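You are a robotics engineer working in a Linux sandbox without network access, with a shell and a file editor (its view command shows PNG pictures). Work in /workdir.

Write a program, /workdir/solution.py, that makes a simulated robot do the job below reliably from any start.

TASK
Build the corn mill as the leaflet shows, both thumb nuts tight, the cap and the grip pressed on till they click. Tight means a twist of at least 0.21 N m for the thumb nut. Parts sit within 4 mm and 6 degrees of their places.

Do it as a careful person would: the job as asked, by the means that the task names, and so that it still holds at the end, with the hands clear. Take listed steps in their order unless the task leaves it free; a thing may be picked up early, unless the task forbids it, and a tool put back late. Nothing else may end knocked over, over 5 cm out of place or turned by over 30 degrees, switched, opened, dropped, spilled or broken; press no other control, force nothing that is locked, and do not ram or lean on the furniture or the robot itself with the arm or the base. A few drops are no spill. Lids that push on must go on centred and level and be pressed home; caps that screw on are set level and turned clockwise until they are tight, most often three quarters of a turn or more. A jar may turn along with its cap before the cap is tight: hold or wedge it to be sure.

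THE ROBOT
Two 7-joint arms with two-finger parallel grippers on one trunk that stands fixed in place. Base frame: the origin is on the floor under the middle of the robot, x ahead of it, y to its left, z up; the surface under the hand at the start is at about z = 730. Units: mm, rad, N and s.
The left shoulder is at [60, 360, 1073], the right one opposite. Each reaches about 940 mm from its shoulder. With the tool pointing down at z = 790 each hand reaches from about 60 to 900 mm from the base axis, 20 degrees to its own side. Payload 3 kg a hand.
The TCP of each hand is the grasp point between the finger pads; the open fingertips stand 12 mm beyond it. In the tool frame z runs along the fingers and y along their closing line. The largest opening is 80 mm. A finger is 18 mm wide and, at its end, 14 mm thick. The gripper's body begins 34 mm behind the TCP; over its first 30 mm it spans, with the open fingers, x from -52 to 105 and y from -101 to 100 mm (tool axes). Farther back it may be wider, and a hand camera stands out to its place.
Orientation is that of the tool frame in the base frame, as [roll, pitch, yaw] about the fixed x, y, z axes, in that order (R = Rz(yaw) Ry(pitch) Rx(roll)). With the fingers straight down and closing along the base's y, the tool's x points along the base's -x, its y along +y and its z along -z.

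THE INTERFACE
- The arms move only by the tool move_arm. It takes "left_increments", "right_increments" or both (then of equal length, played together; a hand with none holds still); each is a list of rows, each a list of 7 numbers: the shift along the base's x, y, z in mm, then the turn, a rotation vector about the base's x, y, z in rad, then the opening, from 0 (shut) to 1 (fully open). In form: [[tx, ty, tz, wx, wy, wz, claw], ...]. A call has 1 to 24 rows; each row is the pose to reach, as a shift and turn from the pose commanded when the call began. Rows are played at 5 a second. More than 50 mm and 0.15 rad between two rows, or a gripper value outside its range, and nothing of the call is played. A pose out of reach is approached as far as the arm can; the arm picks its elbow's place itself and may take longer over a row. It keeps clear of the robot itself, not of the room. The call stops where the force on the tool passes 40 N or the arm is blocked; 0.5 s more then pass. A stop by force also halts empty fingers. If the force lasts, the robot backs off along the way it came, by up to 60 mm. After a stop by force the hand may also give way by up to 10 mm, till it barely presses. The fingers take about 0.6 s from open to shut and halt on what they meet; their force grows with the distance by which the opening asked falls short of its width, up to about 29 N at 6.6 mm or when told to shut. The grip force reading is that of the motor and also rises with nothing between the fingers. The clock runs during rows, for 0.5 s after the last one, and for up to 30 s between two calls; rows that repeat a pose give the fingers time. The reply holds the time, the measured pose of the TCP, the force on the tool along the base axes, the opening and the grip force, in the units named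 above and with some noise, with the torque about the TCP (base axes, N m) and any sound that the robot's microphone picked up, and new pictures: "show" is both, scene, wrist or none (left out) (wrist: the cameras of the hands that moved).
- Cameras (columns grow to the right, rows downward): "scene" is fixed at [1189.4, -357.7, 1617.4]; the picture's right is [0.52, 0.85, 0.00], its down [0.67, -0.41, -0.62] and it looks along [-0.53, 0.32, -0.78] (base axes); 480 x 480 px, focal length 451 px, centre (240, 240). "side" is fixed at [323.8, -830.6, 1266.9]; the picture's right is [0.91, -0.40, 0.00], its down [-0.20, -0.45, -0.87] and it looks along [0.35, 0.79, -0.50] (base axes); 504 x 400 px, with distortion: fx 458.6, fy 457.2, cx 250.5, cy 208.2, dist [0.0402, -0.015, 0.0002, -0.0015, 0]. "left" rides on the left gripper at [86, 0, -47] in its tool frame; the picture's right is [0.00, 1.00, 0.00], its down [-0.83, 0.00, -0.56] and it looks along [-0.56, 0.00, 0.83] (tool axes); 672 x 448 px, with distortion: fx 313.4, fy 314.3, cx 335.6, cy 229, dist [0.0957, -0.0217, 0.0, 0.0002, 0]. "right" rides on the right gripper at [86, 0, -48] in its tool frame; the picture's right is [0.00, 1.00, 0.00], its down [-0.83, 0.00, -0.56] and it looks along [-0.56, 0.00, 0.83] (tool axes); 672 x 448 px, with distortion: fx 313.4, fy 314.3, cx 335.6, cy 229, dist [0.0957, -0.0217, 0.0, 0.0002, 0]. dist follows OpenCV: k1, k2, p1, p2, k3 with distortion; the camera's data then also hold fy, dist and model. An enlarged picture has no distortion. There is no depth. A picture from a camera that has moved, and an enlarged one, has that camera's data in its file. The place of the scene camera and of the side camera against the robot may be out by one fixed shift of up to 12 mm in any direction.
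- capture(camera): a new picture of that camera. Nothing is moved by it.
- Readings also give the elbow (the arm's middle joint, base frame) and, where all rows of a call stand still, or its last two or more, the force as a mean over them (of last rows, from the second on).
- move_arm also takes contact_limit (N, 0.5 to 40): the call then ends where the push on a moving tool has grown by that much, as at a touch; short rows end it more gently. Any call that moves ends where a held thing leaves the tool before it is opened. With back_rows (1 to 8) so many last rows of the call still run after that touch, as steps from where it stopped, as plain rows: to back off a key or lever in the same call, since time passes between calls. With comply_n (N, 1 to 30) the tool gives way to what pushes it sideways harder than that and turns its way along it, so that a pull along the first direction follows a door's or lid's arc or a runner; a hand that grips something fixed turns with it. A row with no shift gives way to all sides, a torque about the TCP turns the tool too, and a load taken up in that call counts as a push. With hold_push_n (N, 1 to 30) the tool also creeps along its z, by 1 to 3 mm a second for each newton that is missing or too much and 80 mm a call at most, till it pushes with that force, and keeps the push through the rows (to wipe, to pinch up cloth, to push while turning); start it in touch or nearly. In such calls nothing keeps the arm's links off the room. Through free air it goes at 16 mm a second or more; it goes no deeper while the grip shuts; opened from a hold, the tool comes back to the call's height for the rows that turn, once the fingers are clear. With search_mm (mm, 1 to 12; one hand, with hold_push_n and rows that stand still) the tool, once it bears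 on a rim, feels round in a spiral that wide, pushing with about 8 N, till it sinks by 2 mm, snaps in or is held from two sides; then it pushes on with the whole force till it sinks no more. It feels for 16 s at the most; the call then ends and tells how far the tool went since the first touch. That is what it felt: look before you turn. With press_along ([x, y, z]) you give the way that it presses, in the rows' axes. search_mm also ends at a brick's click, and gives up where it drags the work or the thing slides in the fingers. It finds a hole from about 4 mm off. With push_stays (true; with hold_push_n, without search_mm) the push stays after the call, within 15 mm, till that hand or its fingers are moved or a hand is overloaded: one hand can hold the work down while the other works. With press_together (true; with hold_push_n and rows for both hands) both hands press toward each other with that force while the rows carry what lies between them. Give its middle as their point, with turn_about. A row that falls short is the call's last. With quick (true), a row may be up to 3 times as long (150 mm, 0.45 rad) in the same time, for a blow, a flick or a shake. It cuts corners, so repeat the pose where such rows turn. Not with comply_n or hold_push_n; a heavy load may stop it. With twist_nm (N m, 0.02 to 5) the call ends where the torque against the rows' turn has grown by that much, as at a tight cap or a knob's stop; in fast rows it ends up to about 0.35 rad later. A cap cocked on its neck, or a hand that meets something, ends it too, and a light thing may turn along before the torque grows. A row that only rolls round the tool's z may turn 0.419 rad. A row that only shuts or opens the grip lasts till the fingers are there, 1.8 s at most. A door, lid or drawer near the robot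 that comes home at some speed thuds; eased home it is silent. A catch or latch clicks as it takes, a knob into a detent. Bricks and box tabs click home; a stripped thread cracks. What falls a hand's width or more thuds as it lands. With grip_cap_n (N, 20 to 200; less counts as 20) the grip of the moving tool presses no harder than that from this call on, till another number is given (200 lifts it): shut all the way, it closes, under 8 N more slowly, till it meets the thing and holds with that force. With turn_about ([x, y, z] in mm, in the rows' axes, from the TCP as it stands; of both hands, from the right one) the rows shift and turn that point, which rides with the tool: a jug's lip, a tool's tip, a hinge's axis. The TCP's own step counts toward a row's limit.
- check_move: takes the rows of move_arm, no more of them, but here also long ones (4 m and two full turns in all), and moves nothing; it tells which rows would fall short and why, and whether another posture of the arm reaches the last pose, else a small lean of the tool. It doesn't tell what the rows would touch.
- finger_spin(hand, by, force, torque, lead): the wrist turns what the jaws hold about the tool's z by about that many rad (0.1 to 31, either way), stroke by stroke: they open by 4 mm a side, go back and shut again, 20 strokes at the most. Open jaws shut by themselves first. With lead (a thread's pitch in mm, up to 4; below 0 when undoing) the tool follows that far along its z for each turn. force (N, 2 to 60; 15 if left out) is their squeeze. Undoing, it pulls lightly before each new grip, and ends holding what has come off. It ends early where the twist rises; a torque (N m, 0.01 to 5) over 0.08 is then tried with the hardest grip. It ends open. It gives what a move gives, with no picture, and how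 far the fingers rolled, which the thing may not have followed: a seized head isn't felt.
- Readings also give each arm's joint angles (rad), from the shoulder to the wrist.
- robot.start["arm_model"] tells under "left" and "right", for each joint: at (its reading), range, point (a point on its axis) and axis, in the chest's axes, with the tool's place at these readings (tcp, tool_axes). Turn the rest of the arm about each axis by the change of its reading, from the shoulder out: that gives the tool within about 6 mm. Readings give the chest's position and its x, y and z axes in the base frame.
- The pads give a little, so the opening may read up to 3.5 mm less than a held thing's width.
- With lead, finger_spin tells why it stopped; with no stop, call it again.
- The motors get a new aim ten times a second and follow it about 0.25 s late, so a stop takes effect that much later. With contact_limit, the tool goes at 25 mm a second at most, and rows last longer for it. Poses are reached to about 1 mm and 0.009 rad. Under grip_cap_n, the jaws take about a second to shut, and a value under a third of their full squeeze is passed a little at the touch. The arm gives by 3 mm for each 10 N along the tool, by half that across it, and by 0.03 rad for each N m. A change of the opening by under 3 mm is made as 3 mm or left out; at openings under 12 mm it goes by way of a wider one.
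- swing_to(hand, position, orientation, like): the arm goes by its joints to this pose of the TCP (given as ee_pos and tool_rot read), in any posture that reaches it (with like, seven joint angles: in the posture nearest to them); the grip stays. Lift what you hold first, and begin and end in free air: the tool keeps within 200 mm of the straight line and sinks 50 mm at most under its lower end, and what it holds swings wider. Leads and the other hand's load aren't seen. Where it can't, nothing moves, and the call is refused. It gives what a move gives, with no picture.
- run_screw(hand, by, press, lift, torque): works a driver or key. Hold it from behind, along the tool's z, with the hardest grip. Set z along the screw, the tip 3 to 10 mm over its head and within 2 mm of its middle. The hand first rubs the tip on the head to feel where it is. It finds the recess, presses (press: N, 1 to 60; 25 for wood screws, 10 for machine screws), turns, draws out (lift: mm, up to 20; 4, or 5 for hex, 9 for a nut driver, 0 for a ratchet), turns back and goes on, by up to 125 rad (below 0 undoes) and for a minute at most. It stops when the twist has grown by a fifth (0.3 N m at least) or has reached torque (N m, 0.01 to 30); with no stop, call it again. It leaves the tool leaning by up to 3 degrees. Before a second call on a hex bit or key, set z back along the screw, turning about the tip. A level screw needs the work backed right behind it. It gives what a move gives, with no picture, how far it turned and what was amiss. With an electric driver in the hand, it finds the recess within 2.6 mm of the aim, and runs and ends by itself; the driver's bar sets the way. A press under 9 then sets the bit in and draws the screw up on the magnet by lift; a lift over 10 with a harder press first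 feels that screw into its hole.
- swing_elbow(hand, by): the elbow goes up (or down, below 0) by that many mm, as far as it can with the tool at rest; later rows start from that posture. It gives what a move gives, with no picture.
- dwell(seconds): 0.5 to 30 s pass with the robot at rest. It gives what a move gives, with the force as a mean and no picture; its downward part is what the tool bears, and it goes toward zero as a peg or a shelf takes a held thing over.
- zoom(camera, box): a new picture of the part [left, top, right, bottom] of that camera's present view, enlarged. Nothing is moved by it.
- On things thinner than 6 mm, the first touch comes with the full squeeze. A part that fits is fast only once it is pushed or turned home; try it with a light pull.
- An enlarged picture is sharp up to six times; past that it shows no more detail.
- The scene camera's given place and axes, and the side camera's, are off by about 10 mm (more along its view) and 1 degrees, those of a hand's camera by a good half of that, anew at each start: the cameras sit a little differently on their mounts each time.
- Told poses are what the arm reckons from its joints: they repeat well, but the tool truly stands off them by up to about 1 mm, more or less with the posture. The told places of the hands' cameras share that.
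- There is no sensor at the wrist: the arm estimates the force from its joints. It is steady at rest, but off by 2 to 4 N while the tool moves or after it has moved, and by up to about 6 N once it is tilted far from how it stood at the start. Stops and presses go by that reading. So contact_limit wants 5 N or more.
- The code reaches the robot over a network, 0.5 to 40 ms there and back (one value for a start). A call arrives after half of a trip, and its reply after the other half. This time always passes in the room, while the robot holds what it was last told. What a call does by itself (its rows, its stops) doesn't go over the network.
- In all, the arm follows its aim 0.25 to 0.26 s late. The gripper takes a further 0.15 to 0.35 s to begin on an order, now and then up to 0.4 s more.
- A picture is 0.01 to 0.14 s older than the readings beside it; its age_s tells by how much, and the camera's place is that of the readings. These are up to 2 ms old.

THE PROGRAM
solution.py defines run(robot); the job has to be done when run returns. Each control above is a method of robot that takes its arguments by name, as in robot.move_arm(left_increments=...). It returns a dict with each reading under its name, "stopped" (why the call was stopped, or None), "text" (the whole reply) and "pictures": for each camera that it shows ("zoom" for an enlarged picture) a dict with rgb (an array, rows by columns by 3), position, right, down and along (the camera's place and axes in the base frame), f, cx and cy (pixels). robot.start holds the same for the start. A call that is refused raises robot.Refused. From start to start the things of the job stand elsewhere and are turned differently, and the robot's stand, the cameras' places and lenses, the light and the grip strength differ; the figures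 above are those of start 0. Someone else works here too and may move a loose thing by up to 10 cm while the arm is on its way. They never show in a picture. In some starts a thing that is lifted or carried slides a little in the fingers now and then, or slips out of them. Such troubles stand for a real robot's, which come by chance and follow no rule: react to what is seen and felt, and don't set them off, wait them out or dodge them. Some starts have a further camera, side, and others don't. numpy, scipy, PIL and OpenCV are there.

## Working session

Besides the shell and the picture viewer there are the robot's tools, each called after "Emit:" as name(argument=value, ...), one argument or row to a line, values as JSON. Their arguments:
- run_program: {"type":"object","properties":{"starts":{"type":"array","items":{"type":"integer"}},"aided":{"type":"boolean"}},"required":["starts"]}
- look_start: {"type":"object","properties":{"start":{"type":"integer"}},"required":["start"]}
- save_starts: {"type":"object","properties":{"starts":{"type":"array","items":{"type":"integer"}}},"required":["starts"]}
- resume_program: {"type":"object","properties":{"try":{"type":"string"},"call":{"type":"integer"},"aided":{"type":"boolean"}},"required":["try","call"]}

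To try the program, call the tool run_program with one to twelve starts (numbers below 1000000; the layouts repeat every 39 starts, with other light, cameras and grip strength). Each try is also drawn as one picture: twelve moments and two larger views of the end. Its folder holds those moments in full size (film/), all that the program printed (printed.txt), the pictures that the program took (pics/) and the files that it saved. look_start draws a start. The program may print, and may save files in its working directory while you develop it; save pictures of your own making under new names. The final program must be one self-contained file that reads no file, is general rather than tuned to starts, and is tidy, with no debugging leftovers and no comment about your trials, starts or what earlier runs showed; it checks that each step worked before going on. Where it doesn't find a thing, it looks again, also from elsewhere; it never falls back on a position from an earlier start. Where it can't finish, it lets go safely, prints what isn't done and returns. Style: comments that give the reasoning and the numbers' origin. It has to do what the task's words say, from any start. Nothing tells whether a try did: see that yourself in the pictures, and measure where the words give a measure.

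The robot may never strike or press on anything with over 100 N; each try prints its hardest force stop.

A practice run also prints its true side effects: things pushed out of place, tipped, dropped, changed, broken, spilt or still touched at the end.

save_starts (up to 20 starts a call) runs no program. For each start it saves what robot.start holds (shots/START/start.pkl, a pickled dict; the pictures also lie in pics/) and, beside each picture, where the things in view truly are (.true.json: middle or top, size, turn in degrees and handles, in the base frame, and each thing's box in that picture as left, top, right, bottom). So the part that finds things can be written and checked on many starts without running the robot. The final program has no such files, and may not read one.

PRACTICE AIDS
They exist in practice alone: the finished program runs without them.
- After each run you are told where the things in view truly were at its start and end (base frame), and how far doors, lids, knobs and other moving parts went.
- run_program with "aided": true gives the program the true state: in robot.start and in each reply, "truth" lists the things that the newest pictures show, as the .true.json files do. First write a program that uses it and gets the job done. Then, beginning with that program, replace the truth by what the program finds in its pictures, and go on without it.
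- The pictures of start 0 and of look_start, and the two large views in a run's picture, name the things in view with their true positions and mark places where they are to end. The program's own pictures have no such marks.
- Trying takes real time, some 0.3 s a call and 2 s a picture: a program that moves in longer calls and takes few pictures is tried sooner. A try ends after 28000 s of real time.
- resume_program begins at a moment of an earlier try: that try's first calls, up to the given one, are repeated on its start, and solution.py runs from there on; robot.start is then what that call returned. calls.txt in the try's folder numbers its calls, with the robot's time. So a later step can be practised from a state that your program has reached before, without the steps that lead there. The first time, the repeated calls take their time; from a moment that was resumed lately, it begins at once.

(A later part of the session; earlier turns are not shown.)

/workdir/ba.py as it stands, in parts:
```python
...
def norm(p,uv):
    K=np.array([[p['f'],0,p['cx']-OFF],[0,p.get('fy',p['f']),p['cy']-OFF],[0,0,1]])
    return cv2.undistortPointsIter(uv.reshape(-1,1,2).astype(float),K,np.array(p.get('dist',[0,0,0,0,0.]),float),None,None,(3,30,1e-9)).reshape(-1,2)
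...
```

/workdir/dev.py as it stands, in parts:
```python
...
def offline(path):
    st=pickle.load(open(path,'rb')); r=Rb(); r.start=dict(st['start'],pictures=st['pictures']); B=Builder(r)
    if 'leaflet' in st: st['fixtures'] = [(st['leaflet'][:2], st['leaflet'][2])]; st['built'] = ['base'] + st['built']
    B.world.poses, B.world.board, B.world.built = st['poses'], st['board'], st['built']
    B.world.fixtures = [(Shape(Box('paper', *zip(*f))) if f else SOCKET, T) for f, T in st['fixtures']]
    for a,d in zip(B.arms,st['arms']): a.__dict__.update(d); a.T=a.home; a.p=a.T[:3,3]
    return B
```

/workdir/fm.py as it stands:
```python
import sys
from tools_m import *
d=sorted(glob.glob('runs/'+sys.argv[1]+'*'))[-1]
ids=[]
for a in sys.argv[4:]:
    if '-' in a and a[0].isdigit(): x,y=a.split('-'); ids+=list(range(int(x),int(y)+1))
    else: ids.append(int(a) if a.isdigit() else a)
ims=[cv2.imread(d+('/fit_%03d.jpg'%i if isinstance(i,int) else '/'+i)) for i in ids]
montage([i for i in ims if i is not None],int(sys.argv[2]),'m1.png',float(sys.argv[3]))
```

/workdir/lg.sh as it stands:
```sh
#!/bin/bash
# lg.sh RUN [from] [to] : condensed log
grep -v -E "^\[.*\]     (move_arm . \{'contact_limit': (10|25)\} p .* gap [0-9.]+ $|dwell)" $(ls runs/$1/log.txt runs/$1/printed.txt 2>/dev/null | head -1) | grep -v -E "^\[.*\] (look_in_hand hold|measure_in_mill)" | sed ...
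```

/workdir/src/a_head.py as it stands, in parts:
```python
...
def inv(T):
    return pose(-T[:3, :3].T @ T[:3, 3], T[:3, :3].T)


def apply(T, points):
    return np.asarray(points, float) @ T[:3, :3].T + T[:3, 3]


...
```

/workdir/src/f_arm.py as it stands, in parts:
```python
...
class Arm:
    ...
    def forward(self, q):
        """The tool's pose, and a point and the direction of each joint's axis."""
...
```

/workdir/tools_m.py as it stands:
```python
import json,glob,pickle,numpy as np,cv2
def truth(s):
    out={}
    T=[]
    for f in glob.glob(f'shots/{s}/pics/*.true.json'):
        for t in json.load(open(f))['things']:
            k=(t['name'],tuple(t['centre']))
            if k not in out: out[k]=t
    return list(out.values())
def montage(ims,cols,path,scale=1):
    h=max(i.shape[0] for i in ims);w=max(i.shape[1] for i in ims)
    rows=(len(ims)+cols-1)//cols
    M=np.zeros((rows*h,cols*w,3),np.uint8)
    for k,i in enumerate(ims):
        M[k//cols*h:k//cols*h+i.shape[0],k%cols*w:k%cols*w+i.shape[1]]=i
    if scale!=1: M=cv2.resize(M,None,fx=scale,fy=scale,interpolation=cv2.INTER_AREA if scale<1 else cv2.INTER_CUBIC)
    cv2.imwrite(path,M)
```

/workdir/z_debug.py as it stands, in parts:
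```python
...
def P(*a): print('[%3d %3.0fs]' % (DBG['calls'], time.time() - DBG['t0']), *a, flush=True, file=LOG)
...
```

```bash
cd /workdir && cat > t16.py <<'E'
from dev import *
B=offline(sorted(glob.glob('runs/030_start16/state_*pan.pkl'))[0])
a=B.arms[1]
print(a.points, a.axes, a.q_model, a.limits, a.tool_model)
for q3 in (0.47,0.55,0.6,0.65,0.72):
    q=np.array([0,1.0,0,q3,0,0.95,0]); T,P,A=a.forward(q); print(q3,np.linalg.norm(P[4]-P[1]),np.linalg.norm(P[5]-P[1]),apply(inv(T),P[4:]))
E
OMP_NUM_THREADS=1 python3 t16.py
```

```text
[[  59.83 -360.11 1073.3 ]
 [  59.83 -360.11 1073.3 ]
 [ -21.37 -370.4  1378.5 ]
 [  55.53 -349.61 1399.7 ]
 [ 417.75 -259.78 1277.2 ]
 [ 417.75 -259.78 1277.2 ]
 [ 503.65 -239.2  1170.5 ]] [[ 0.    0.    1.  ]
 [-0.13  0.99  0.  ]
 [-0.26 -0.03  0.97]
 [-0.25  0.97 -0.03]
 [ 0.84  0.2  -0.5 ]
 [-0.23  0.97 -0.  ]
 [ 0.    0.   -1.  ]] [ 0.13 -0.26  0.13  2.36  0.04  1.04  0.24] [[-2.86  2.86]
 [-1.73  1.73]
 [-2.86  2.86]
 [ 0.1   3.04]
 [-2.86  2.86]
 [-0.58  3.12]
 [-3.65  2.08]] [[  -1.      0.      0.    504.05]
 [   0.      1.      0.   -239.2 ]
 [  -0.      0.     -1.   1070.5 ]
 [   0.      0.      0.      1.  ]]
0.47 719.3767030607393 719.3767030607391 [[  88.03    0.   -207.01]
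 [  88.03    0.   -207.01]
 [   0.06    0.07 -100.  ]]
0.55 718.7615892304699 718.7615892304698 [[  88.03    0.   -207.01]
 [  88.03    0.   -207.01]
 [   0.06    0.07 -100.  ]]
0.6 717.7980466524111 717.7980466524111 [[  88.03    0.   -207.01]
 [  88.03    0.   -207.01]
 [   0.06    0.07 -100.  ]]
0.65 716.3897349833694 716.3897349833694 [[  88.03    0.   -207.01]
 [  88.03    0.   -207.01]
 [   0.06    0.07 -100.  ]]
0.72 713.672659741708 713.672659741708 [[  88.03    0.   -207.01]
 [  88.03    0.   -207.01]
 [   0.06    0.07 -100.  ]]
```

```bash
cd /workdir && cat t11.py; ls runs/030_start34/*.pkl runs/030_start14/*.pkl runs/030_start29; ./lg.sh 030_start34 20 70
```

```text
from tplan import *
for s in (14,34):
  B=world_of(s); W=B.world; P=B.planner; n='bridge'; T=W.poses[n]; print(s,{k:v[:2,3].round().tolist() for k,v in W.poses.items()})
  rows=[]
  for arm in B.arms:
   for part in spins(n,T):
    for along in (-80,-65,-50,-35,0,35,50,65,80):
     for pitch in np.radians([-45,-36,-24,-12,0,12,24,36,45]):
      for roll in np.radians([-17,-14,-11,-8,-5,0,5,8,11,14,17]):
        h=3+8*abs(np.cos(pitch))+9*abs(np.sin(pitch)); pads=pose((along,0,h),tool_axes(0)@rot((0,pitch,0)))
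        X=part@turned(backed(pads,4+12*abs(roll)),rot((roll,0,0)),pads[:3,3])
        if X[0,2]<-.01 or np.linalg.norm((X[:3,3]-210*X[:3,2]-arm.shoulder))>830: continue
        q=arm.solve(X)
        if q is None: continue
        way=-X[:3,2]; hand, fingers = apply(X, HAND_POINTS), apply(X, finger_points(54))
        g=min((P.gaps(arm,np.r_[hand,hand+40*way],n)-2).min(),2*P.gaps(arm,np.r_[fingers,fingers+20*way],n).min()); own=shape_of(n).distance(apply(inv(part),hand)).min()
        l=P.link_gaps(arm,q,n).min()
        rows.append((min(g,own,l),g,own,l,along,round(np.degrees(pitch)),round(np.degrees(roll)),arm.side,o(X),q[3],arm.solve(shifted(X,50*way)) is not None))
  for a in (0,35,50,65,80):
    for r in sorted([r for r in rows if abs(r[4])==a],key=lambda r:-r[0])[:4]: print(*[('%.2f'%v if isinstance(v,float) else v) for v in r])
runs/030_start14/fits.pkl
runs/030_start14/state_051_bridge.pkl
runs/030_start14/state_064_pan.pkl
runs/030_start14/state_079_bed.pkl
runs/030_start14/state_094_runner.pkl
runs/030_start14/state_109_hopper.pkl
runs/030_start14/state_125_shaft.pkl
runs/030_start14/state_141_bridge.pkl
runs/030_start14/state_156_nut1.pkl
runs/030_start14/state_210_nut2.pkl
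runs/030_start14/state_215_stock_nut2.pkl
runs/030_start14/state_242_nut2.pkl
runs/030_start14/state_286_bush.pkl
runs/030_start14/survey.pkl
runs/030_start34/fits.pkl
runs/030_start34/state_051_bridge.pkl
runs/030_start34/state_062_stock_bridge.pkl
runs/030_start34/state_089_bed.pkl
runs/030_start34/state_101_nut1.pkl
runs/030_start34/state_115_pan.pkl
runs/030_start34/state_132_bed.pkl
runs/030_start34/state_147_runner.pkl
runs/030_start34/state_163_hopper.pkl
runs/030_start34/state_180_shaft.pkl
runs/030_start34/state_199_stock_bridge.pkl
runs/030_start34/state_229_stock_bridge.pkl
runs/030_start34/state_260_stock_bridge.pkl
runs/030_start34/state_291_stock_bridge.pkl
runs/030_start34/state_321_stock_bridge.pkl
runs/030_start34/state_352_stock_bridge.pkl
runs/030_start34/state_383_stock_bridge.pkl
runs/030_start34/survey.pkl

runs/030_start29:
fit_001.jpg
fit_002.jpg
fit_003.jpg
fit_004.jpg
fit_005.jpg
fit_006.jpg
fit_007.jpg
fit_008.jpg
fit_009.jpg
fit_010.jpg
fit_011.jpg
fit_012.jpg
fit_013.jpg
fit_014.jpg
fit_015.jpg
fit_016.jpg
fit_017.jpg
fit_018.jpg
fit_019.jpg
fit_020.jpg
fit_021.jpg
fit_022.jpg
fit_023.jpg
fit_024.jpg
fit_025.jpg
fit_026.jpg
fit_027.jpg
fit_028.jpg
fit_029.jpg
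fit_030.jpg
fit_031.jpg
fit_032.jpg
fit_033.jpg
fit_034.jpg
fit_035.jpg
fit_036.jpg
fit_037.jpg
fit_038.jpg
fit_039.jpg
fit_040.jpg
fit_041.jpg
fit_042.jpg
log.txt
moves.log
pics
printed.txt
solution.py
state_051_bridge.pkl
state_062_stock_bridge.pkl
state_089_stock_bridge.pkl
state_116_bridge.pkl
state_128_stock_bridge.pkl
state_155_bed.pkl
state_170_pan.pkl
state_186_bed.pkl
state_203_runner.pkl
state_220_hopper.pkl
state_236_shaft.pkl
state_255_stock_bridge.pkl
state_282_stock_bridge.pkl
state_312_stock_bridge.pkl
state_344_stock_bridge.pkl
[51 215s] plan bed bed left cost 0.42 pick [822. 244. 779.] yaw -13 lean 0 place [700. 25. 818.] yaw -47 lean 0
[51 216s] plan hopper hopper right cost 0.23 pick [616. -167. 798.] yaw 35 lean 0 place [647. 58. 882.] yaw 58 lean 0
[51 216s] plan bridge NONE
[51 234s] plan bridge bridge right cost 1.58 pick [437. 25. 745.] yaw 90 lean 0 place [700. 25. 904.] yaw 90 lean 0
[51 234s] plan_room bridge bridge left cost 6.82 pick [835. 44. 769.] yaw -90 lean 13 place [437. 45. 748.] yaw -90 lean 0
[51 234s] ==== pick bridge left cost 6.82 pick [835. 44. 769.] yaw -90 lean 13 place [437. 45. 748.] yaw -90 lean 0
[55 256s] fit 3 refit bridge at [837.2 23. 747.8] tilt 5.7 d=[0.94 -0.96 -3.22] r=[-0.4 -5.7 -0.1] q 0.93 
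[55 256s] fit 4 refit bridge at [836. 24.1 749.3] tilt 0.1 d=[-0.67 1.05 1.56] r=[0.5 -0. 0.1] q 0.83 
[58 273s] move_arm l {'contact_limit': 25} p [834.1 43.3 790.3] F [-1.4, -0.7, 0.9] gap 0.0 stopped in row 1 (left hand): the held thing left the tool; the commanded pose is now the measured
[58 273s] Trouble: the bridge slipped out of the fingers
[62 281s] ==== take_stock bridge
[89 342s] fit 5 follow_mill base at [700.5 24.7 742.5] tilt 0.0 d=[0.55 -0.43 0.54] r=[0. -0. 0.1] q 0.70 
[89 342s] follow_mill q 0.70 [700.49 24.69 742.54]
[89 346s] find bridge q0.80 [850. 24. 755.] t0
[89 346s] plan bridge NONE
[89 361s] plan bed bed left cost 0.31 pick [472. 75. 766.] yaw -30 lean 0 place [700. 25. 819.] yaw -45 lean 0
[89 361s] plan_room bridge bed left cost 0.35 pick [822. 244. 779.] yaw -13 lean 0 place [472. 75. 766.] yaw -30 lean 0
[89 361s] ==== pick bed left cost 0.35 pick [822. 244. 779.] yaw -13 lean 0 place [472. 75. 766.] yaw -30 lean 0
[92 390s] fit 6 refit bed at [821. 244.8 741.6] tilt 0.1 d=[-0.91 0.3 -1.56] r=[-0.1 -0. 0. ] q 0.82 
[92 391s] fit 7 lie bed at [821. 244.8 741.6] tilt 0.0 d=[0.57 0.34 -0.37] r=[-0. -0. -0.] q 0.82 
[92 391s] fit 8 lie bed at [824.8 244.7 755.2] tilt 14.5 d=[4.95 -5.49 -1.98] r=[-12.7 -3.3 -1.8] q 0.39 
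[97 416s] fit 9 look_in_hand bed at [470.7 75.1 755.6] tilt 0.4 d=[-0.21 0.13 0.55] r=[-0.2 -0.2 -0.1] q 0.98 
[99 421s] move_arm l {'contact_limit': 7.0} p [472.6 74.6 765.2] F [-0.4, -0.7, -3.4] gap 25.2 stopped in row 1 (left hand): TOUCH
[101 424s] plan bridge NONE
[101 439s] plan nut1 nut1 right cost 1.17 pick [470. -225. 748.] yaw 15 lean 12 place [700. 132. 917.] yaw 45 lean 12
[101 439s] plan_room bridge nut1 right cost 1.78 pick [780. -155. 758.] yaw 169 lean 0 place [471. -225. 746.] yaw 15 lean 0
[101 439s] ==== pick nut1 right cost 1.78 pick [780. -155. 758.] yaw 169 lean 0 place [471. -225. 746.] yaw 15 lean 0
[105 465s] fit 10 refit nut at [780.3 -155. 743. ] tilt 1.3 d=[0.62 -0.23 1.03] r=[-0.5 -1.2 -0. ] q 0.85 
[111 491s] fit 11 look_in_hand nut at [471.8 -224.9 754.3] tilt 0.6 d=[0.38 0.42 -1.17] r=[-0.4 0. 0. ] q 0.97 
[113 496s] move_arm r {'contact_limit': 7.0} p [471.4 -225.5 747.1] F [1.1, -0.1, 0.2] gap 28.2 stopped in row 1 (right hand): TOUCH
[115 499s] plan bridge NONE
[115 516s] plan_room bridge NONE
[115 516s] inspect bridge None t0
[115 516s] plan bridge NONE
[115 539s] plan_room bridge NONE
[115 539s] inspect bridge None t0
[115 539s] plan bridge NONE
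[115 553s] plan_room bridge NONE
[115 553s] inspect bridge None t0
[115 555s] plan cap cap right cost 1.52 pick [835. -176. 760.] yaw 75 lean 12 place [700. 24. 944.] yaw 30 lean 12
[115 555s] plan grip grip right cost 0.28 pick [552. -108. 776.] yaw 31 lean 0 place [636. 25. 951.] yaw 30 lean 0
[115 555s] plan pan pan left cost 0.39 pick [527. 211. 765.] yaw -29 lean 0 place [624. 4. 784.] yaw -75 lean 0
[115 555s] ==== pick pan left cost 0.39 pick [527. 211. 765.] yaw -29 lean 0 place [624. 4. 784.] yaw -75 lean 0
[117 586s] swing_to r {'hand': 'right'} p [580.4 -375.4 1080.4] F [1.0, 0.0, -0.6] gap 50.3 
[119 590s] fit 12 refit pan at [566. 279.5 741.7] tilt 0.1 d=[-0.33 -0.33 -0.88] r=[-0. 0. 0.] q 0.82 
[119 590s] fit 13 lie pan at [566. 279.5 741.7] tilt 0.0 d=[-0.33 -0.32 -0.29] r=[-0. -0. -0.1] q 0.82 
[119 591s] fit 14 lie pan at [560. 284.4 761.6] tilt 14.9 d=[0.93 0.09 -3.02] r=[-1.1 -0.3 0. ] q 0.34 
[124 617s] fit 15 look_in_hand pan at [751.6 8. 892.6] tilt 0.5 d=[0.77 -4.05 -1.17] r=[-0.2 0.4 -3. ] q 0.82
[125 623s] fit 16 look_at_mill base at [700.5 24.1 742.1] tilt 0.0 d=[0.06 -0.56 -0.4 ] r=[-0. 0. 0.1] q 0.89 
[126 624s] fit 17 look_at_mill peg at [700.5 24. 742. ] tilt 0.0 d=[0. -0.11 -0.1 ] r=[-0. -0. 0.] q 0.86 
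[129 635s] move_arm l {'contact_limit': 7.0} p [622.6 7.4 783.1] F [0.1, -0.1, 0.6] gap 4.1 stopped in row 1 (left hand): TOUCH
```

```bash
cd /workdir && ./lg.sh 030_start29 18 62; ls runs/030_start21; ./lg.sh 030_start21 | grep -E "====|Trouble" | tail -30; ./lg.sh 030_start14 22 36
```

```text
[48 207s] calibrate_on_base [-3.86 1.69 2.82] [0.21 0.06 -0.46]
[51 216s] find_front heading -90.0
[51 217s] plan pan pan left cost 0.40 pick [522. 283. 765.] yaw -65 lean 0 place [630. 36. 783.] yaw -60 lean 0
[51 217s] plan bed bed left cost 0.39 pick [819. 294. 779.] yaw -6 lean 0 place [699. 75. 818.] yaw -45 lean 0
[51 218s] plan hopper hopper right cost 0.23 pick [596. -101. 798.] yaw 38 lean 0 place [640. 92. 882.] yaw 75 lean 0
[51 218s] plan bridge NONE
[51 226s] plan bridge bridge left cost 1.58 pick [435. 77. 745.] yaw -90 lean 0 place [699. 75. 904.] yaw -90 lean 0
[51 226s] plan_room bridge bridge left cost 2.96 pick [832. 75. 768.] yaw -90 lean 11 place [435. 77. 747.] yaw -90 lean 0
[51 226s] ==== pick bridge left cost 2.96 pick [832. 75. 768.] yaw -90 lean 11 place [435. 77. 747.] yaw -90 lean 0
[55 241s] fit 3 refit bridge at [836. 73.2 748.7] tilt 6.1 d=[2.66 -1.52 -1.75] r=[-0.3 -6.1 0.1] q 0.95 
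[55 241s] fit 4 refit bridge at [834.7 74.5 750.6] tilt 0.1 d=[-0.77 1.27 1.94] r=[0.4 -0. 0.1] q 0.77 
[58 253s] move_arm l {'contact_limit': 25} p [834.1 74.7 781.4] F [-1.0, 1.3, -1.7] gap 0.0 stopped in row 1 (left hand): the held thing left the tool; the commanded pose is now the measured
[58 253s] Trouble: the bridge slipped out of the fingers
[62 262s] ==== take_stock bridge
[86 311s] move_arm r {} p [669.3 23. 1055.3] F [0.5, -0.6, -1.4] gap 80.0 right hand out of reach, approached as far as the arm can: row 8 (row 8: the arm is stretched; short by 5.0 mm and 0
[86 311s] Trouble: the right arm falls short
[89 316s] ==== take_stock bridge
[116 377s] fit 5 follow_mill base at [698.5 74.5 742.4] tilt 0.0 d=[-0.78 -0.67 0.35] r=[0. 0. -0.1] q 0.71 
[116 377s] follow_mill q 0.71 [698.54 74.55 742.35]
[116 382s] find bridge q0.71 [844. 74. 754.] t0
[116 382s] plan bridge NONE
[116 395s] plan bridge bridge left cost 1.58 pick [435. 77. 745.] yaw -90 lean 0 place [699. 75. 904.] yaw -90 lean 0
[116 395s] plan_room bridge bridge left cost 5.62 pick [843. 122. 767.] yaw -90 lean 11 place [435. 125. 747.] yaw -90 lean 0
[116 395s] ==== pick bridge left cost 5.62 pick [843. 122. 767.] yaw -90 lean 11 place [435. 125. 747.] yaw -90 lean 0
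[120 428s] fit 6 refit bridge at [846.6 73.6 748.2] tilt 6.0 d=[2.31 -0.37 -1.2 ] r=[-0.5 -6. -0.2] q 0.91 
[120 428s] fit 7 refit bridge at [845.4 74.3 749.7] tilt 0.1 d=[-0.68 0.7 1.53] r=[0.6 -0. 0.1] q 0.74 
[124 448s] move_arm l {} p [845.2 121.9 772.1] F [-0.4, 0.9, 1.4] gap 0.0 stopped in row 1 (left hand): the held thing left the tool; the commanded pose is now the measured one
[124 448s] Trouble: the fingers closed to 0.0 mm on the bridge
[128 459s] ==== take_stock bridge
[155 528s] fit 8 follow_mill base at [698.2 74.6 742.3] tilt 0.0 d=[-0.34 0.05 -0.07] r=[0. 0. 0.1] q 0.68
[155 528s] follow_mill q 0.68 [698.2 74.6 742.28]
[155 537s] find bridge q0.62 [869. 74. 747.] t0
[155 537s] plan bridge NONE
[155 544s] plan bed bed left cost 0.31 pick [470. 127. 766.] yaw -30 lean 0 place [698. 75. 818.] yaw -48 lean 0
[155 544s] plan_room bridge bed left cost 0.32 pick [819. 294. 779.] yaw -6 lean 0 place [470. 127. 766.] yaw -30 lean 0
[155 544s] ==== pick bed left cost 0.32 pick [819. 294. 779.] yaw -6 lean 0 place [470. 127. 766.] yaw -30 lean 0
[157 566s] swing_to r {'hand': 'right'} p [580.2 -324.6 1080.2] F [-0.5, -0.1, 0.2] gap 80.0 
[159 570s] fit 9 refit bed at [819.1 295. 741.3] tilt 0.2 d=[-0.33 0.58 -1.88] r=[-0. 0.1 0. ] q 0.97 
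[166 595s] fit 10 look_in_hand bed at [470.2 126.3 756.5] tilt 0.2 d=[0.02 -0.27 0.26] r=[-0.1 -0.1 -0.1] q 0.98 
[168 599s] move_arm l {'contact_limit': 7.0} p [469.6 127.8 765.3] F [-1.3, 0.3, -3.6] gap 25.8 stopped in row 1 (left hand): TOUCH
[170 603s] plan bridge NONE
[170 608s] plan_room bridge NONE
[170 609s] inspect bridge None t0
[170 609s] plan bridge NONE
[170 614s] plan_room bridge NONE
fit_001.jpg
fit_002.jpg
fit_003.jpg
fit_004.jpg
fit_005.jpg
fit_006.jpg
fit_007.jpg
fit_008.jpg
fit_009.jpg
fit_010.jpg
fit_011.jpg
fit_012.jpg
fit_013.jpg
fit_014.jpg
fit_015.jpg
fit_016.jpg
fit_017.jpg
fit_018.jpg
fit_019.jpg
fit_020.jpg
fit_021.jpg
fit_022.jpg
fit_023.jpg
fit_024.jpg
fit_025.jpg
fit_026.jpg
fit_027.jpg
fit_028.jpg
fit_029.jpg
fit_030.jpg
fit_031.jpg
fit_032.jpg
fit_033.jpg
fit_034.jpg
fit_035.jpg
fit_036.jpg
fit_037.jpg
fit_038.jpg
fit_039.jpg
fit_040.jpg
fit_041.jpg
fit_042.jpg
fit_043.jpg
fit_044.jpg
fit_045.jpg
fit_046.jpg
fit_047.jpg
fit_048.jpg
fit_049.jpg
fit_050.jpg
fit_051.jpg
fit_052.jpg
fit_053.jpg
fit_054.jpg
fit_055.jpg
fit_056.jpg
fit_057.jpg
fit_058.jpg
fit_059.jpg
fit_060.jpg
fit_061.jpg
fit_062.jpg
fit_063.jpg
fit_064.jpg
fit_065.jpg
fit_066.jpg
fit_067.jpg
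fit_068.jpg
log.txt
moves.log
pics
printed.txt
solution.py
state_051_bridge.pkl
state_061_stock_bridge.pkl
state_088_bridge.pkl
state_098_stock_bridge.pkl
state_125_bridge.pkl
state_128_cap.pkl
state_140_bed.pkl
state_157_pan.pkl
state_173_bed.pkl
state_175_bed.pkl
state_192_runner.pkl
state_208_hopper.pkl
state_224_shaft.pkl
state_246_stock_bridge.pkl
state_279_stock_bridge.pkl
state_312_stock_bridge.pkl
[51 229s] ==== pick bridge right cost 2.83 pick [734. -24. 766.] yaw 90 lean 11 place [404. -24. 747.] yaw 90 lean 0
[57 251s] Trouble: the fingers closed to 5.2 mm on the bridge
[61 260s] ==== take_stock bridge
[88 331s] ==== pick bridge right cost 3.05 pick [722. -26. 768.] yaw -91 lean 18 place [404. -25. 749.] yaw -90 lean 12
[93 366s] Trouble: the bridge slipped out of the fingers
[98 382s] ==== take_stock bridge
[125 458s] ==== pick bridge left cost 4.79 pick [700. 11. 764.] yaw -90 lean 11 place [404. 11. 747.] yaw -90 lean 0
[128 492s] ==== pick cap left cost 2.90 pick [671. -25. 758.] yaw -2 lean 0 place [404. -24. 746.] yaw -45 lean 0
[140 545s] ==== pick bed left cost 0.28 pick [720. 196. 779.] yaw -11 lean 0 place [405. 126. 778.] yaw -30 lean 0
[157 620s] ==== pick pan left cost 0.44 pick [517. 148. 764.] yaw -25 lean 0 place [531. -64. 783.] yaw -59 lean 0
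[173 672s] ==== pick bed left cost 0.31 pick [405. 127. 777.] yaw -34 lean 0 place [600. -24. 818.] yaw -42 lean 0
[175 677s] ==== pick bed left cost 0.41 pick [403. 125. 772.] yaw -29 lean 7 place [600. -24. 818.] yaw -42 lean 0
[192 731s] ==== pick runner left cost 1.19 pick [783. 423. 777.] yaw 69 lean 0 place [600. -24. 842.] yaw -57 lean 12
[208 786s] ==== pick hopper right cost 0.22 pick [502. -196. 798.] yaw 31 lean 0 place [545. 3. 882.] yaw 63 lean 0
[224 835s] ==== pick shaft left cost 0.34 pick [590. 361. 872.] yaw -2 lean 1 place [599. -24. 922.] yaw -43 lean 0
[243 898s] Trouble: there is no way to take the bridge
[246 909s] ==== take_stock bridge
[276 1005s] Trouble: there is no way to take the bridge
[279 1018s] ==== take_stock bridge
[309 1921s] Trouble: there is no way to take the bridge
[312 1939s] ==== take_stock bridge
[51 213s] plan bridge NONE
[51 225s] plan bridge bridge left cost 2.20 pick [505. 26. 745.] yaw -90 lean 0 place [699. 24. 904.] yaw -90 lean 0
[51 225s] plan_room bridge bridge left cost 6.34 pick [834. 43. 768.] yaw -90 lean 13 place [505. 46. 748.] yaw -90 lean 0
[51 225s] ==== pick bridge left cost 6.34 pick [834. 43. 768.] yaw -90 lean 13 place [505. 46. 748.] yaw -90 lean 0
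[55 247s] fit 3 refit bridge at [837.6 23. 745.5] tilt 9.0 d=[2.55 -0.38 -5.17] r=[-0.3 -9. -0.2] q 0.90 
[55 247s] fit 4 refit bridge at [835.6 25.2 748.1] tilt 0.1 d=[-1.23 2.16 2.75] r=[0.5 -0. 0.1] q 0.76 
[60 273s] fit 5 look_in_hand bridge at [504.5 25.6 747.5] tilt 8.8 d=[-0.1 -0.31 -6.42] r=[8.4 2.6 0.1] q 0.97 
[62 278s] move_arm l {'contact_limit': 7.0} p [504.2 50.5 750.9] F [0.4, -0.5, -1.9] gap 31.8 stopped in row 1 (left hand): TOUCH
[64 281s] plan bridge bridge left cost 2.18 pick [505. 27. 745.] yaw -90 lean 0 place [699. 24. 904.] yaw -90 lean 0
[64 282s] plan nut1 nut1 right cost 1.12 pick [561. -191. 760.] yaw 15 lean 12 place [699. 132. 917.] yaw 41 lean 12
[64 283s] plan nut2 nut2 right cost 1.53 pick [773. -153. 758.] yaw 90 lean 0 place [699. -84. 915.] yaw 41 lean 0
[64 283s] plan cap cap right cost 1.19 pick [718. -172. 758.] yaw 62 lean 0 place [699. 24. 942.] yaw 26 lean 0
[64 284s] plan pan pan left cost 0.44 pick [602. 206. 764.] yaw -37 lean 0 place [628. -10. 783.] yaw -64 lean 0
[64 284s] ==== pick pan left cost 0.44 pick [602. 206. 764.] yaw -37 lean 0 place [628. -10. 783.] yaw -64 lean 0
[66 290s] fit 6 refit pan at [650.4 270.1 741.7] tilt 0.0 d=[-0. 0.65 -0.26] r=[-0. 0. 0.] q 0.75 
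```

```bash
cd /workdir && ./lg.sh 030_start21 1 50; python3 fm.py 030_start29 2 1 3 4 6 7
```

```text
[29 69s] find base q0.61 [600. -24. 825.] t0
[29 72s] first_look [-3.53 -2.4 -4.41] [0.4 -0.19 -0.34] [0.57 -2.67 12.95] [-0.36 0.7 0.44]
[29 78s] find bridge q0.61 [732. -24. 753.] t0
[29 79s] find bed q0.71 [720. 196. 764.] t0
[29 84s] find runner q0.74 [781. 421. 764.] t12
[29 87s] find crank q0.74 [724. -381. 762.] t0
[29 88s] find bush q0.80 [428. 329. 741.] t0
[29 89s] find nut1 q0.71 [652. -239. 750.] t0
[29 91s] find nut2 q0.52 [486. -477. 743.] t21
[29 93s] find grip q0.73 [623. -416. 763.] t0
[29 94s] find cap q0.59 [689. -25. 751.] t0
[29 104s] find pan q0.63 [550. 220. 759.] t0
[29 137s] find hopper q0.68 [533. -249. 767.] t0
[29 143s] find shaft q0.76 [590. 361. 815.] t1
[38 188s] fit 1 calibrate_on_base base at [600.3 -24.3 742. ] tilt 0.0 d=[0.65 -0.6 0. ] r=[0. 0. 0.1] q 0.88 
[38 188s] calibrate_on_base [-3.12 -3.27 -2.59] [0.43 -0.21 -0.37]
[48 216s] fit 2 calibrate_on_base base at [598.5 -24.1 742. ] tilt 0.0 d=[-1.83 0.23 -0. ] r=[-0. 0. -0.] q 0.87 
[48 216s] calibrate_on_base [0.26 -1.16 11. ] [-0.29 0.69 0.44]
[51 226s] find_front heading -90.0
[51 226s] plan pan pan left cost 0.43 pick [499. 160. 764.] yaw -40 lean 0 place [528. -60. 783.] yaw -63 lean 0
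[51 227s] plan bed bed left cost 0.35 pick [720. 196. 779.] yaw -11 lean 0 place [599. -24. 818.] yaw -48 lean 0
[51 227s] plan hopper hopper right cost 0.22 pick [502. -196. 798.] yaw 31 lean 0 place [546. 9. 882.] yaw 57 lean 0
[51 227s] plan bridge NONE
[51 229s] plan bridge bridge left cost 2.17 pick [404. -24. 745.] yaw -90 lean 0 place [599. -24. 904.] yaw -90 lean 0
[51 229s] plan_room bridge bridge right cost 2.83 pick [734. -24. 766.] yaw 90 lean 11 place [404. -24. 747.] yaw 90 lean 0
[51 229s] ==== pick bridge right cost 2.83 pick [734. -24. 766.] yaw 90 lean 11 place [404. -24. 747.] yaw 90 lean 0
[54 240s] fit 3 refit bridge at [734.2 -24.8 751. ] tilt 2.4 d=[1.73 -0.37 2.6 ] r=[-0.5 2.4 0.1] q 0.86 
[54 240s] fit 4 refit bridge at [734.4 -24.7 751. ] tilt 0.6 d=[-0. 0.1 -0.01] r=[-0. 0. 0.1] q 0.84 
[57 251s] Trouble: the fingers closed to 5.2 mm on the bridge
[61 260s] ==== take_stock bridge
[88 322s] fit 5 follow_mill base at [599.2 -23.9 742. ] tilt 0.0 d=[0.69 0.19 -0.04] r=[0. -0. -0.2] q 0.69 
[88 322s] follow_mill q 0.69 [599.19 -23.93 741.96]
[88 327s] find bridge q0.75 [720. -24. 754.] t0
[88 329s] find nut2 q0.52 [485. -484. 743.] t49
[88 329s] plan bridge NONE
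[88 331s] plan bridge bridge left cost 2.11 pick [404. -24. 745.] yaw -90 lean 0 place [599. -24. 904.] yaw -90 lean 0
[88 331s] plan_room bridge bridge right cost 3.05 pick [722. -26. 768.] yaw -91 lean 18 place [404. -25. 749.] yaw -90 lean 12
[88 331s] ==== pick bridge right cost 3.05 pick [722. -26. 768.] yaw -91 lean 18 place [404. -25. 749.] yaw -90 lean 12
[90 352s] fit 6 refit bridge at [720.1 -23.4 751.8] tilt 5.9 d=[-0.1 0.84 2.49] r=[0.7 5.9 0.1] q 0.75 
[90 353s] fit 7 lie bridge at [719.9 -24.3 749.6] tilt 0.0 d=[-0.29 -0.07 0.27] r=[0. -0. 0.3] q 0.72 
[90 353s] fit 8 lie bridge at [720.1 -24.4 749.6] tilt 3.7 d=[1.3 -2.16 -4.16] r=[0.1 -19.7 0.3] q 0.80 
[90 353s] fit 9 refit bridge at [719.9 -24.2 749.8] tilt 0.2 d=[0.17 0.16 0.28] r=[0.1 -0. -0.1] q 0.72 
[93 366s] move_arm r {'contact_limit': 25} p [721.8 -25.8 779.6] F [0.0, -1.9, 0.8] gap 0.0 stopped in row 1 (right hand): the held thing left the tool; the commanded pose is now the measure
[93 366s] Trouble: the bridge slipped out of the fingers
[98 382s] ==== take_stock bridge
[125 446s] fit 10 follow_mill base at [598.9 -23.9 741.9] tilt 0.0 d=[-0.25 -0. -0.04] r=[-0. 0. 0.1] q 0.66 
[125 446s] follow_mill q 0.66 [598.94 -23.93 741.93]
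[125 451s] find bridge q0.61 [698. -24. 751.] t0
[125 452s] find nut2 q0.57 [483. -477. 746.] t48
[125 453s] find cap q0.69 [671. -25. 751.] t0
```

View /workdir/m1.png

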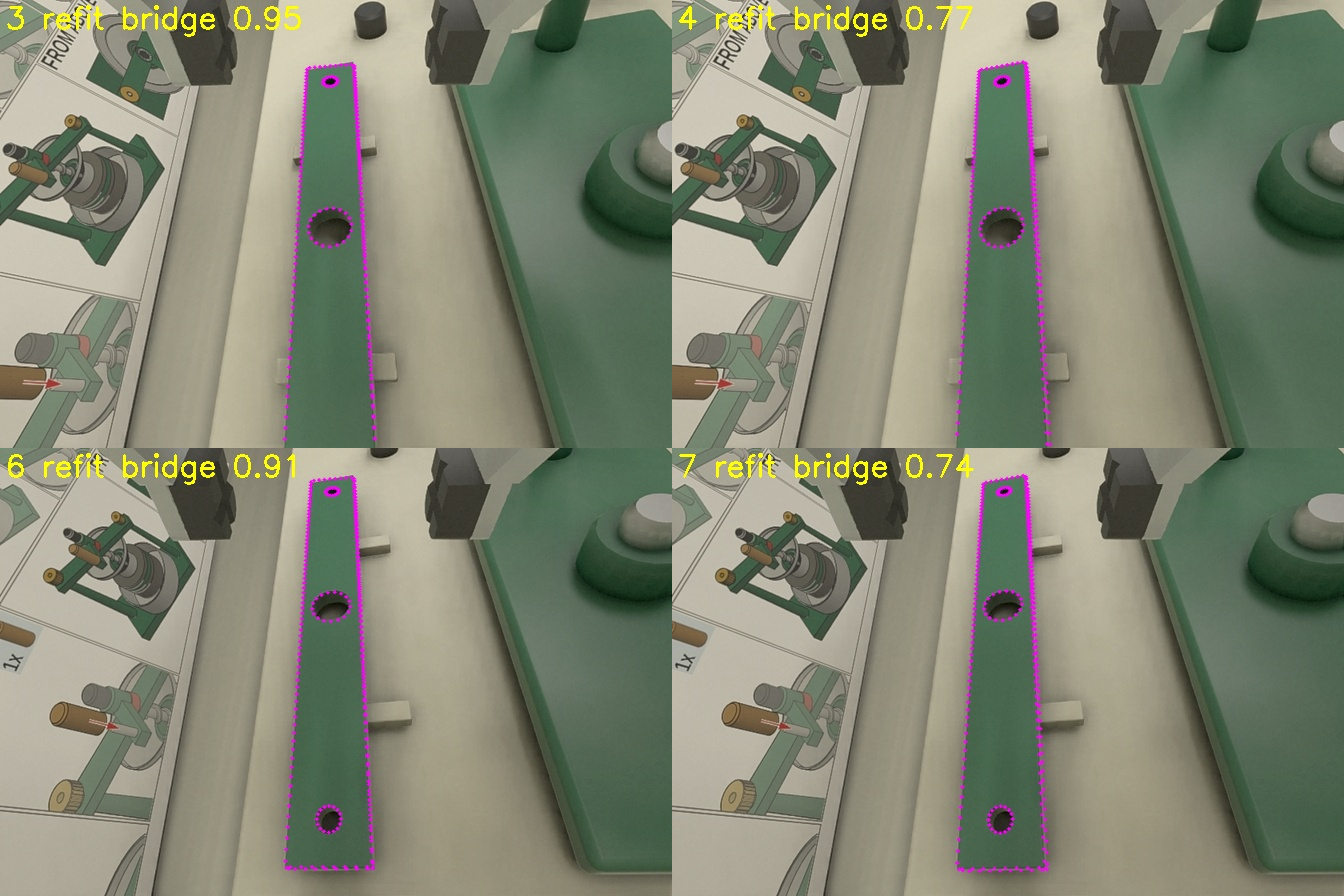

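```bash
cd /workdir && cat tplan.py; tail -45 tplan2.log | cut -c1-220
```

```text
from dev import *
import sys,time
o = lambda T: '(%s y%.0f l%.0f)' % (','.join('%d'%v for v in T[:3, 3]), np.degrees(yaw_and_lean(T[:3, :3])[0]), np.degrees(leaning(T)))
def show(p): return 'NONE' if not p else '%s %s %.1f %s>%s'%(p.name,p.arm.side[0],p.cost,o(p.pick@p.grasp.taking),o(p.place@p.grasp.T))
def world_of(s):
    r=Rb(); r.start=pickle.load(open(f'shots/{s}/start.pkl','rb')); B=Builder(r); W=B.world; k=1
    bd=([t for t in truth(s) if 'board' in t['name']]+[dict(centre=np.add(t['centre'],(20,0,0)),yaw=0) for t in truth(s) if 'base' in t['name']])[0]; W.board=pose((*bd['centre'][:2],742),rot_z(np.radians(wrap(bd['yaw'],90))))
    for a,b,c in true_poses(s):
        if a=='nut':
            if k>2 or (k==2 and np.linalg.norm((W.poses['nut1']-b)[:2,3])<5): continue
            a+=str(k); k+=1
        if c>3:   # tilt direction: the one that lies best on the ground
            sh=shape_of(a); m=apply(b,sh.middle); opts=[turned(b,rot(rot_z(t)[:,1]*np.radians(c)),m) for t in np.radians(np.arange(0,360,10))]
            b=min(opts,key=lambda T:abs((apply(T,np.r_[sh.hull,sh.skin])[:,2]-W.ground(apply(T,np.r_[sh.hull,sh.skin]))).min()))
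        W.poses[a]=b
    lf=[t for t in truth(s) if 'leaflet' in t['name']]
    R=rot_z(-np.pi/2)@rot((np.radians(60),0,0)); W.fixtures=[(Shape(Box('paper',(-260,260),(0,300),(-260,0))),pose(W.board[:3,3]+(215,0,-12),R))]
    W.fixtures.append((SOCKET,W.poses['shaft']))
    for a in B.arms: a.home[1,3]=W.board[1,3]+a.sign*400; a.T=a.home; a.p=a.T[:3,3]; a.white=np.ones(3)
    return B
if __name__=='__main__':
  for s in map(int,sys.argv[1:]):
    B=world_of(s); W=B.world; t0=time.time(); out=[]
    for n in STEPS:
        for k in range(3):
            T=W.poses[n]
            if np.linalg.norm((T-W.poses['base'])[:2,3])>280 or B.plan_in_turn(n,T): break
            p=B.plan_room(n); out.append('early %s'%show(p))
            if not p: break
            W.poses[p.name]=p.place
    for n in STEPS:
        for k in range(3):
            p=B.planner.plan(n,W.poses[n],B.goal(n))
            if p: break
            p2=B.plan_room(n); out.append('** %s t%.0f aside %s'%(n,tilt(W.poses[n]),show(p2)))
            if not p2: break
            T=p2.place; tl=tilt(T); want=0 if tl<45 else 90
            W.poses[p2.name]=W.resting(shape_of(p2.name),rot(unit(np.cross(T[:3,2],UP)+1e-9)*np.radians(tl-want))@T[:3,:3],apply(T,shape_of(p2.name).middle))
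        if p and (p.cost>2.5 or leaning(p.place@p.grasp.T)>.3 or leaning(p.pick@p.grasp.T)>.4): out.append('t%.0f %s'%(tilt(W.poses[n]),show(p)))
        W.poses[n]=B.seat(n); W.built.append(n)
    print(s,'%.0fs'%(time.time()-t0),' | '.join(out),flush=True)
1 9s early bridge r 1.4 (784,-25,766 y90 l5)>(420,-25,746 y90 l0)
3 10s early bridge r 0.9 (735,-25,765 y90 l0)>(405,-25,745 y90 l0) | t0 cap l 3.3 (692,26,760 y-162 l24)>(598,-24,944 y-30 l24)
5 8s early bridge r 1.0 (735,-25,765 y90 l0)>(405,-25,745 y90 l0)
7 8s early bridge r 1.6 (784,-25,766 y90 l5)>(385,-25,746 y90 l0)
9 7s early bridge r 1.1 (735,25,765 y90 l0)>(405,75,745 y90 l0)
11 9s early bridge l 1.1 (785,75,765 y-90 l0)>(385,75,745 y-90 l0) | t11 runner l 1.5 (854,497,778 y24 l14)>(649,76,842 y-60 l24)
13 10s early bridge r 0.9 (735,-25,765 y90 l0)>(405,-25,745 y90 l0) | ** grip t89 aside grip r 2.4 (495,-499,745 y-80 l1)>(406,-325,745 y-0 l15) | t90 grip r 3.6 (405,-312,745 y90 l27)>(534,-28,947 y60 l63)
15 8s early bridge r 1.6 (784,-25,766 y90 l5)>(455,-25,746 y90 l0) | t0 cap r 2.4 (647,-189,760 y100 l24)>(648,-25,944 y30 l24)
17 11s early bridge r 1.6 (784,-25,766 y90 l5)>(385,-25,746 y90 l0)
19 10s early bridge r 1.1 (735,25,765 y90 l0)>(405,75,745 y90 l0)
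21 14s early bridge r 2.5 (736,-25,767 y90 l11)>(405,-25,747 y90 l0) | early cap l 1.6 (691,-26,758 y-168 l0)>(405,-325,746 y-0 l0) | ** nut2 t90 aside nut2 r 3.5 (486,-481,755 y-110 l0)>(372,-222,755 y45 l15) | t90 nut2
23 13s early bridge l 1.6 (784,25,766 y-90 l5)>(385,25,746 y-90 l0) | early crank l 0.9 (497,-22,768 y-8 l0)>(420,-190,756 y-90 l0) | t0 nut1 r 2.1 (631,-138,760 y73 l24)>(648,131,917 y45 l24)
25 9s early bridge r 0.9 (735,-25,765 y90 l0)>(405,-25,745 y90 l0) | t89 grip r 3.5 (418,-236,745 y40 l26)>(534,-28,947 y60 l63)
27 8s early bridge r 1.6 (784,-25,766 y90 l5)>(455,-25,746 y90 l0)
29 17s early bridge l 3.0 (833,75,767 y-90 l11)>(435,75,747 y-90 l0) | t90 grip r 3.6 (528,-149,745 y-0 l27)>(634,71,947 y60 l63)
31 9s early bridge l 1.1 (780,64,765 y-91 l0)>(414,20,745 y-90 l0) | t11 runner l 1.5 (846,503,778 y50 l13)>(644,67,842 y-61 l24)
33 5s early bridge r 0.9 (735,-25,765 y90 l0)>(405,75,745 y90 l0)
35 8s early bridge l 1.6 (784,25,766 y-90 l5)>(385,25,746 y-90 l0)
37 10s early bridge l 1.6 (784,25,766 y-90 l5)>(455,25,746 y-90 l0) | t0 cap r 2.8 (826,-117,759 y52 l12)>(649,24,943 y30 l12) | t90 grip r 3.6 (473,-208,745 y-10 l27)>(584,21,947 y60 l63)
```

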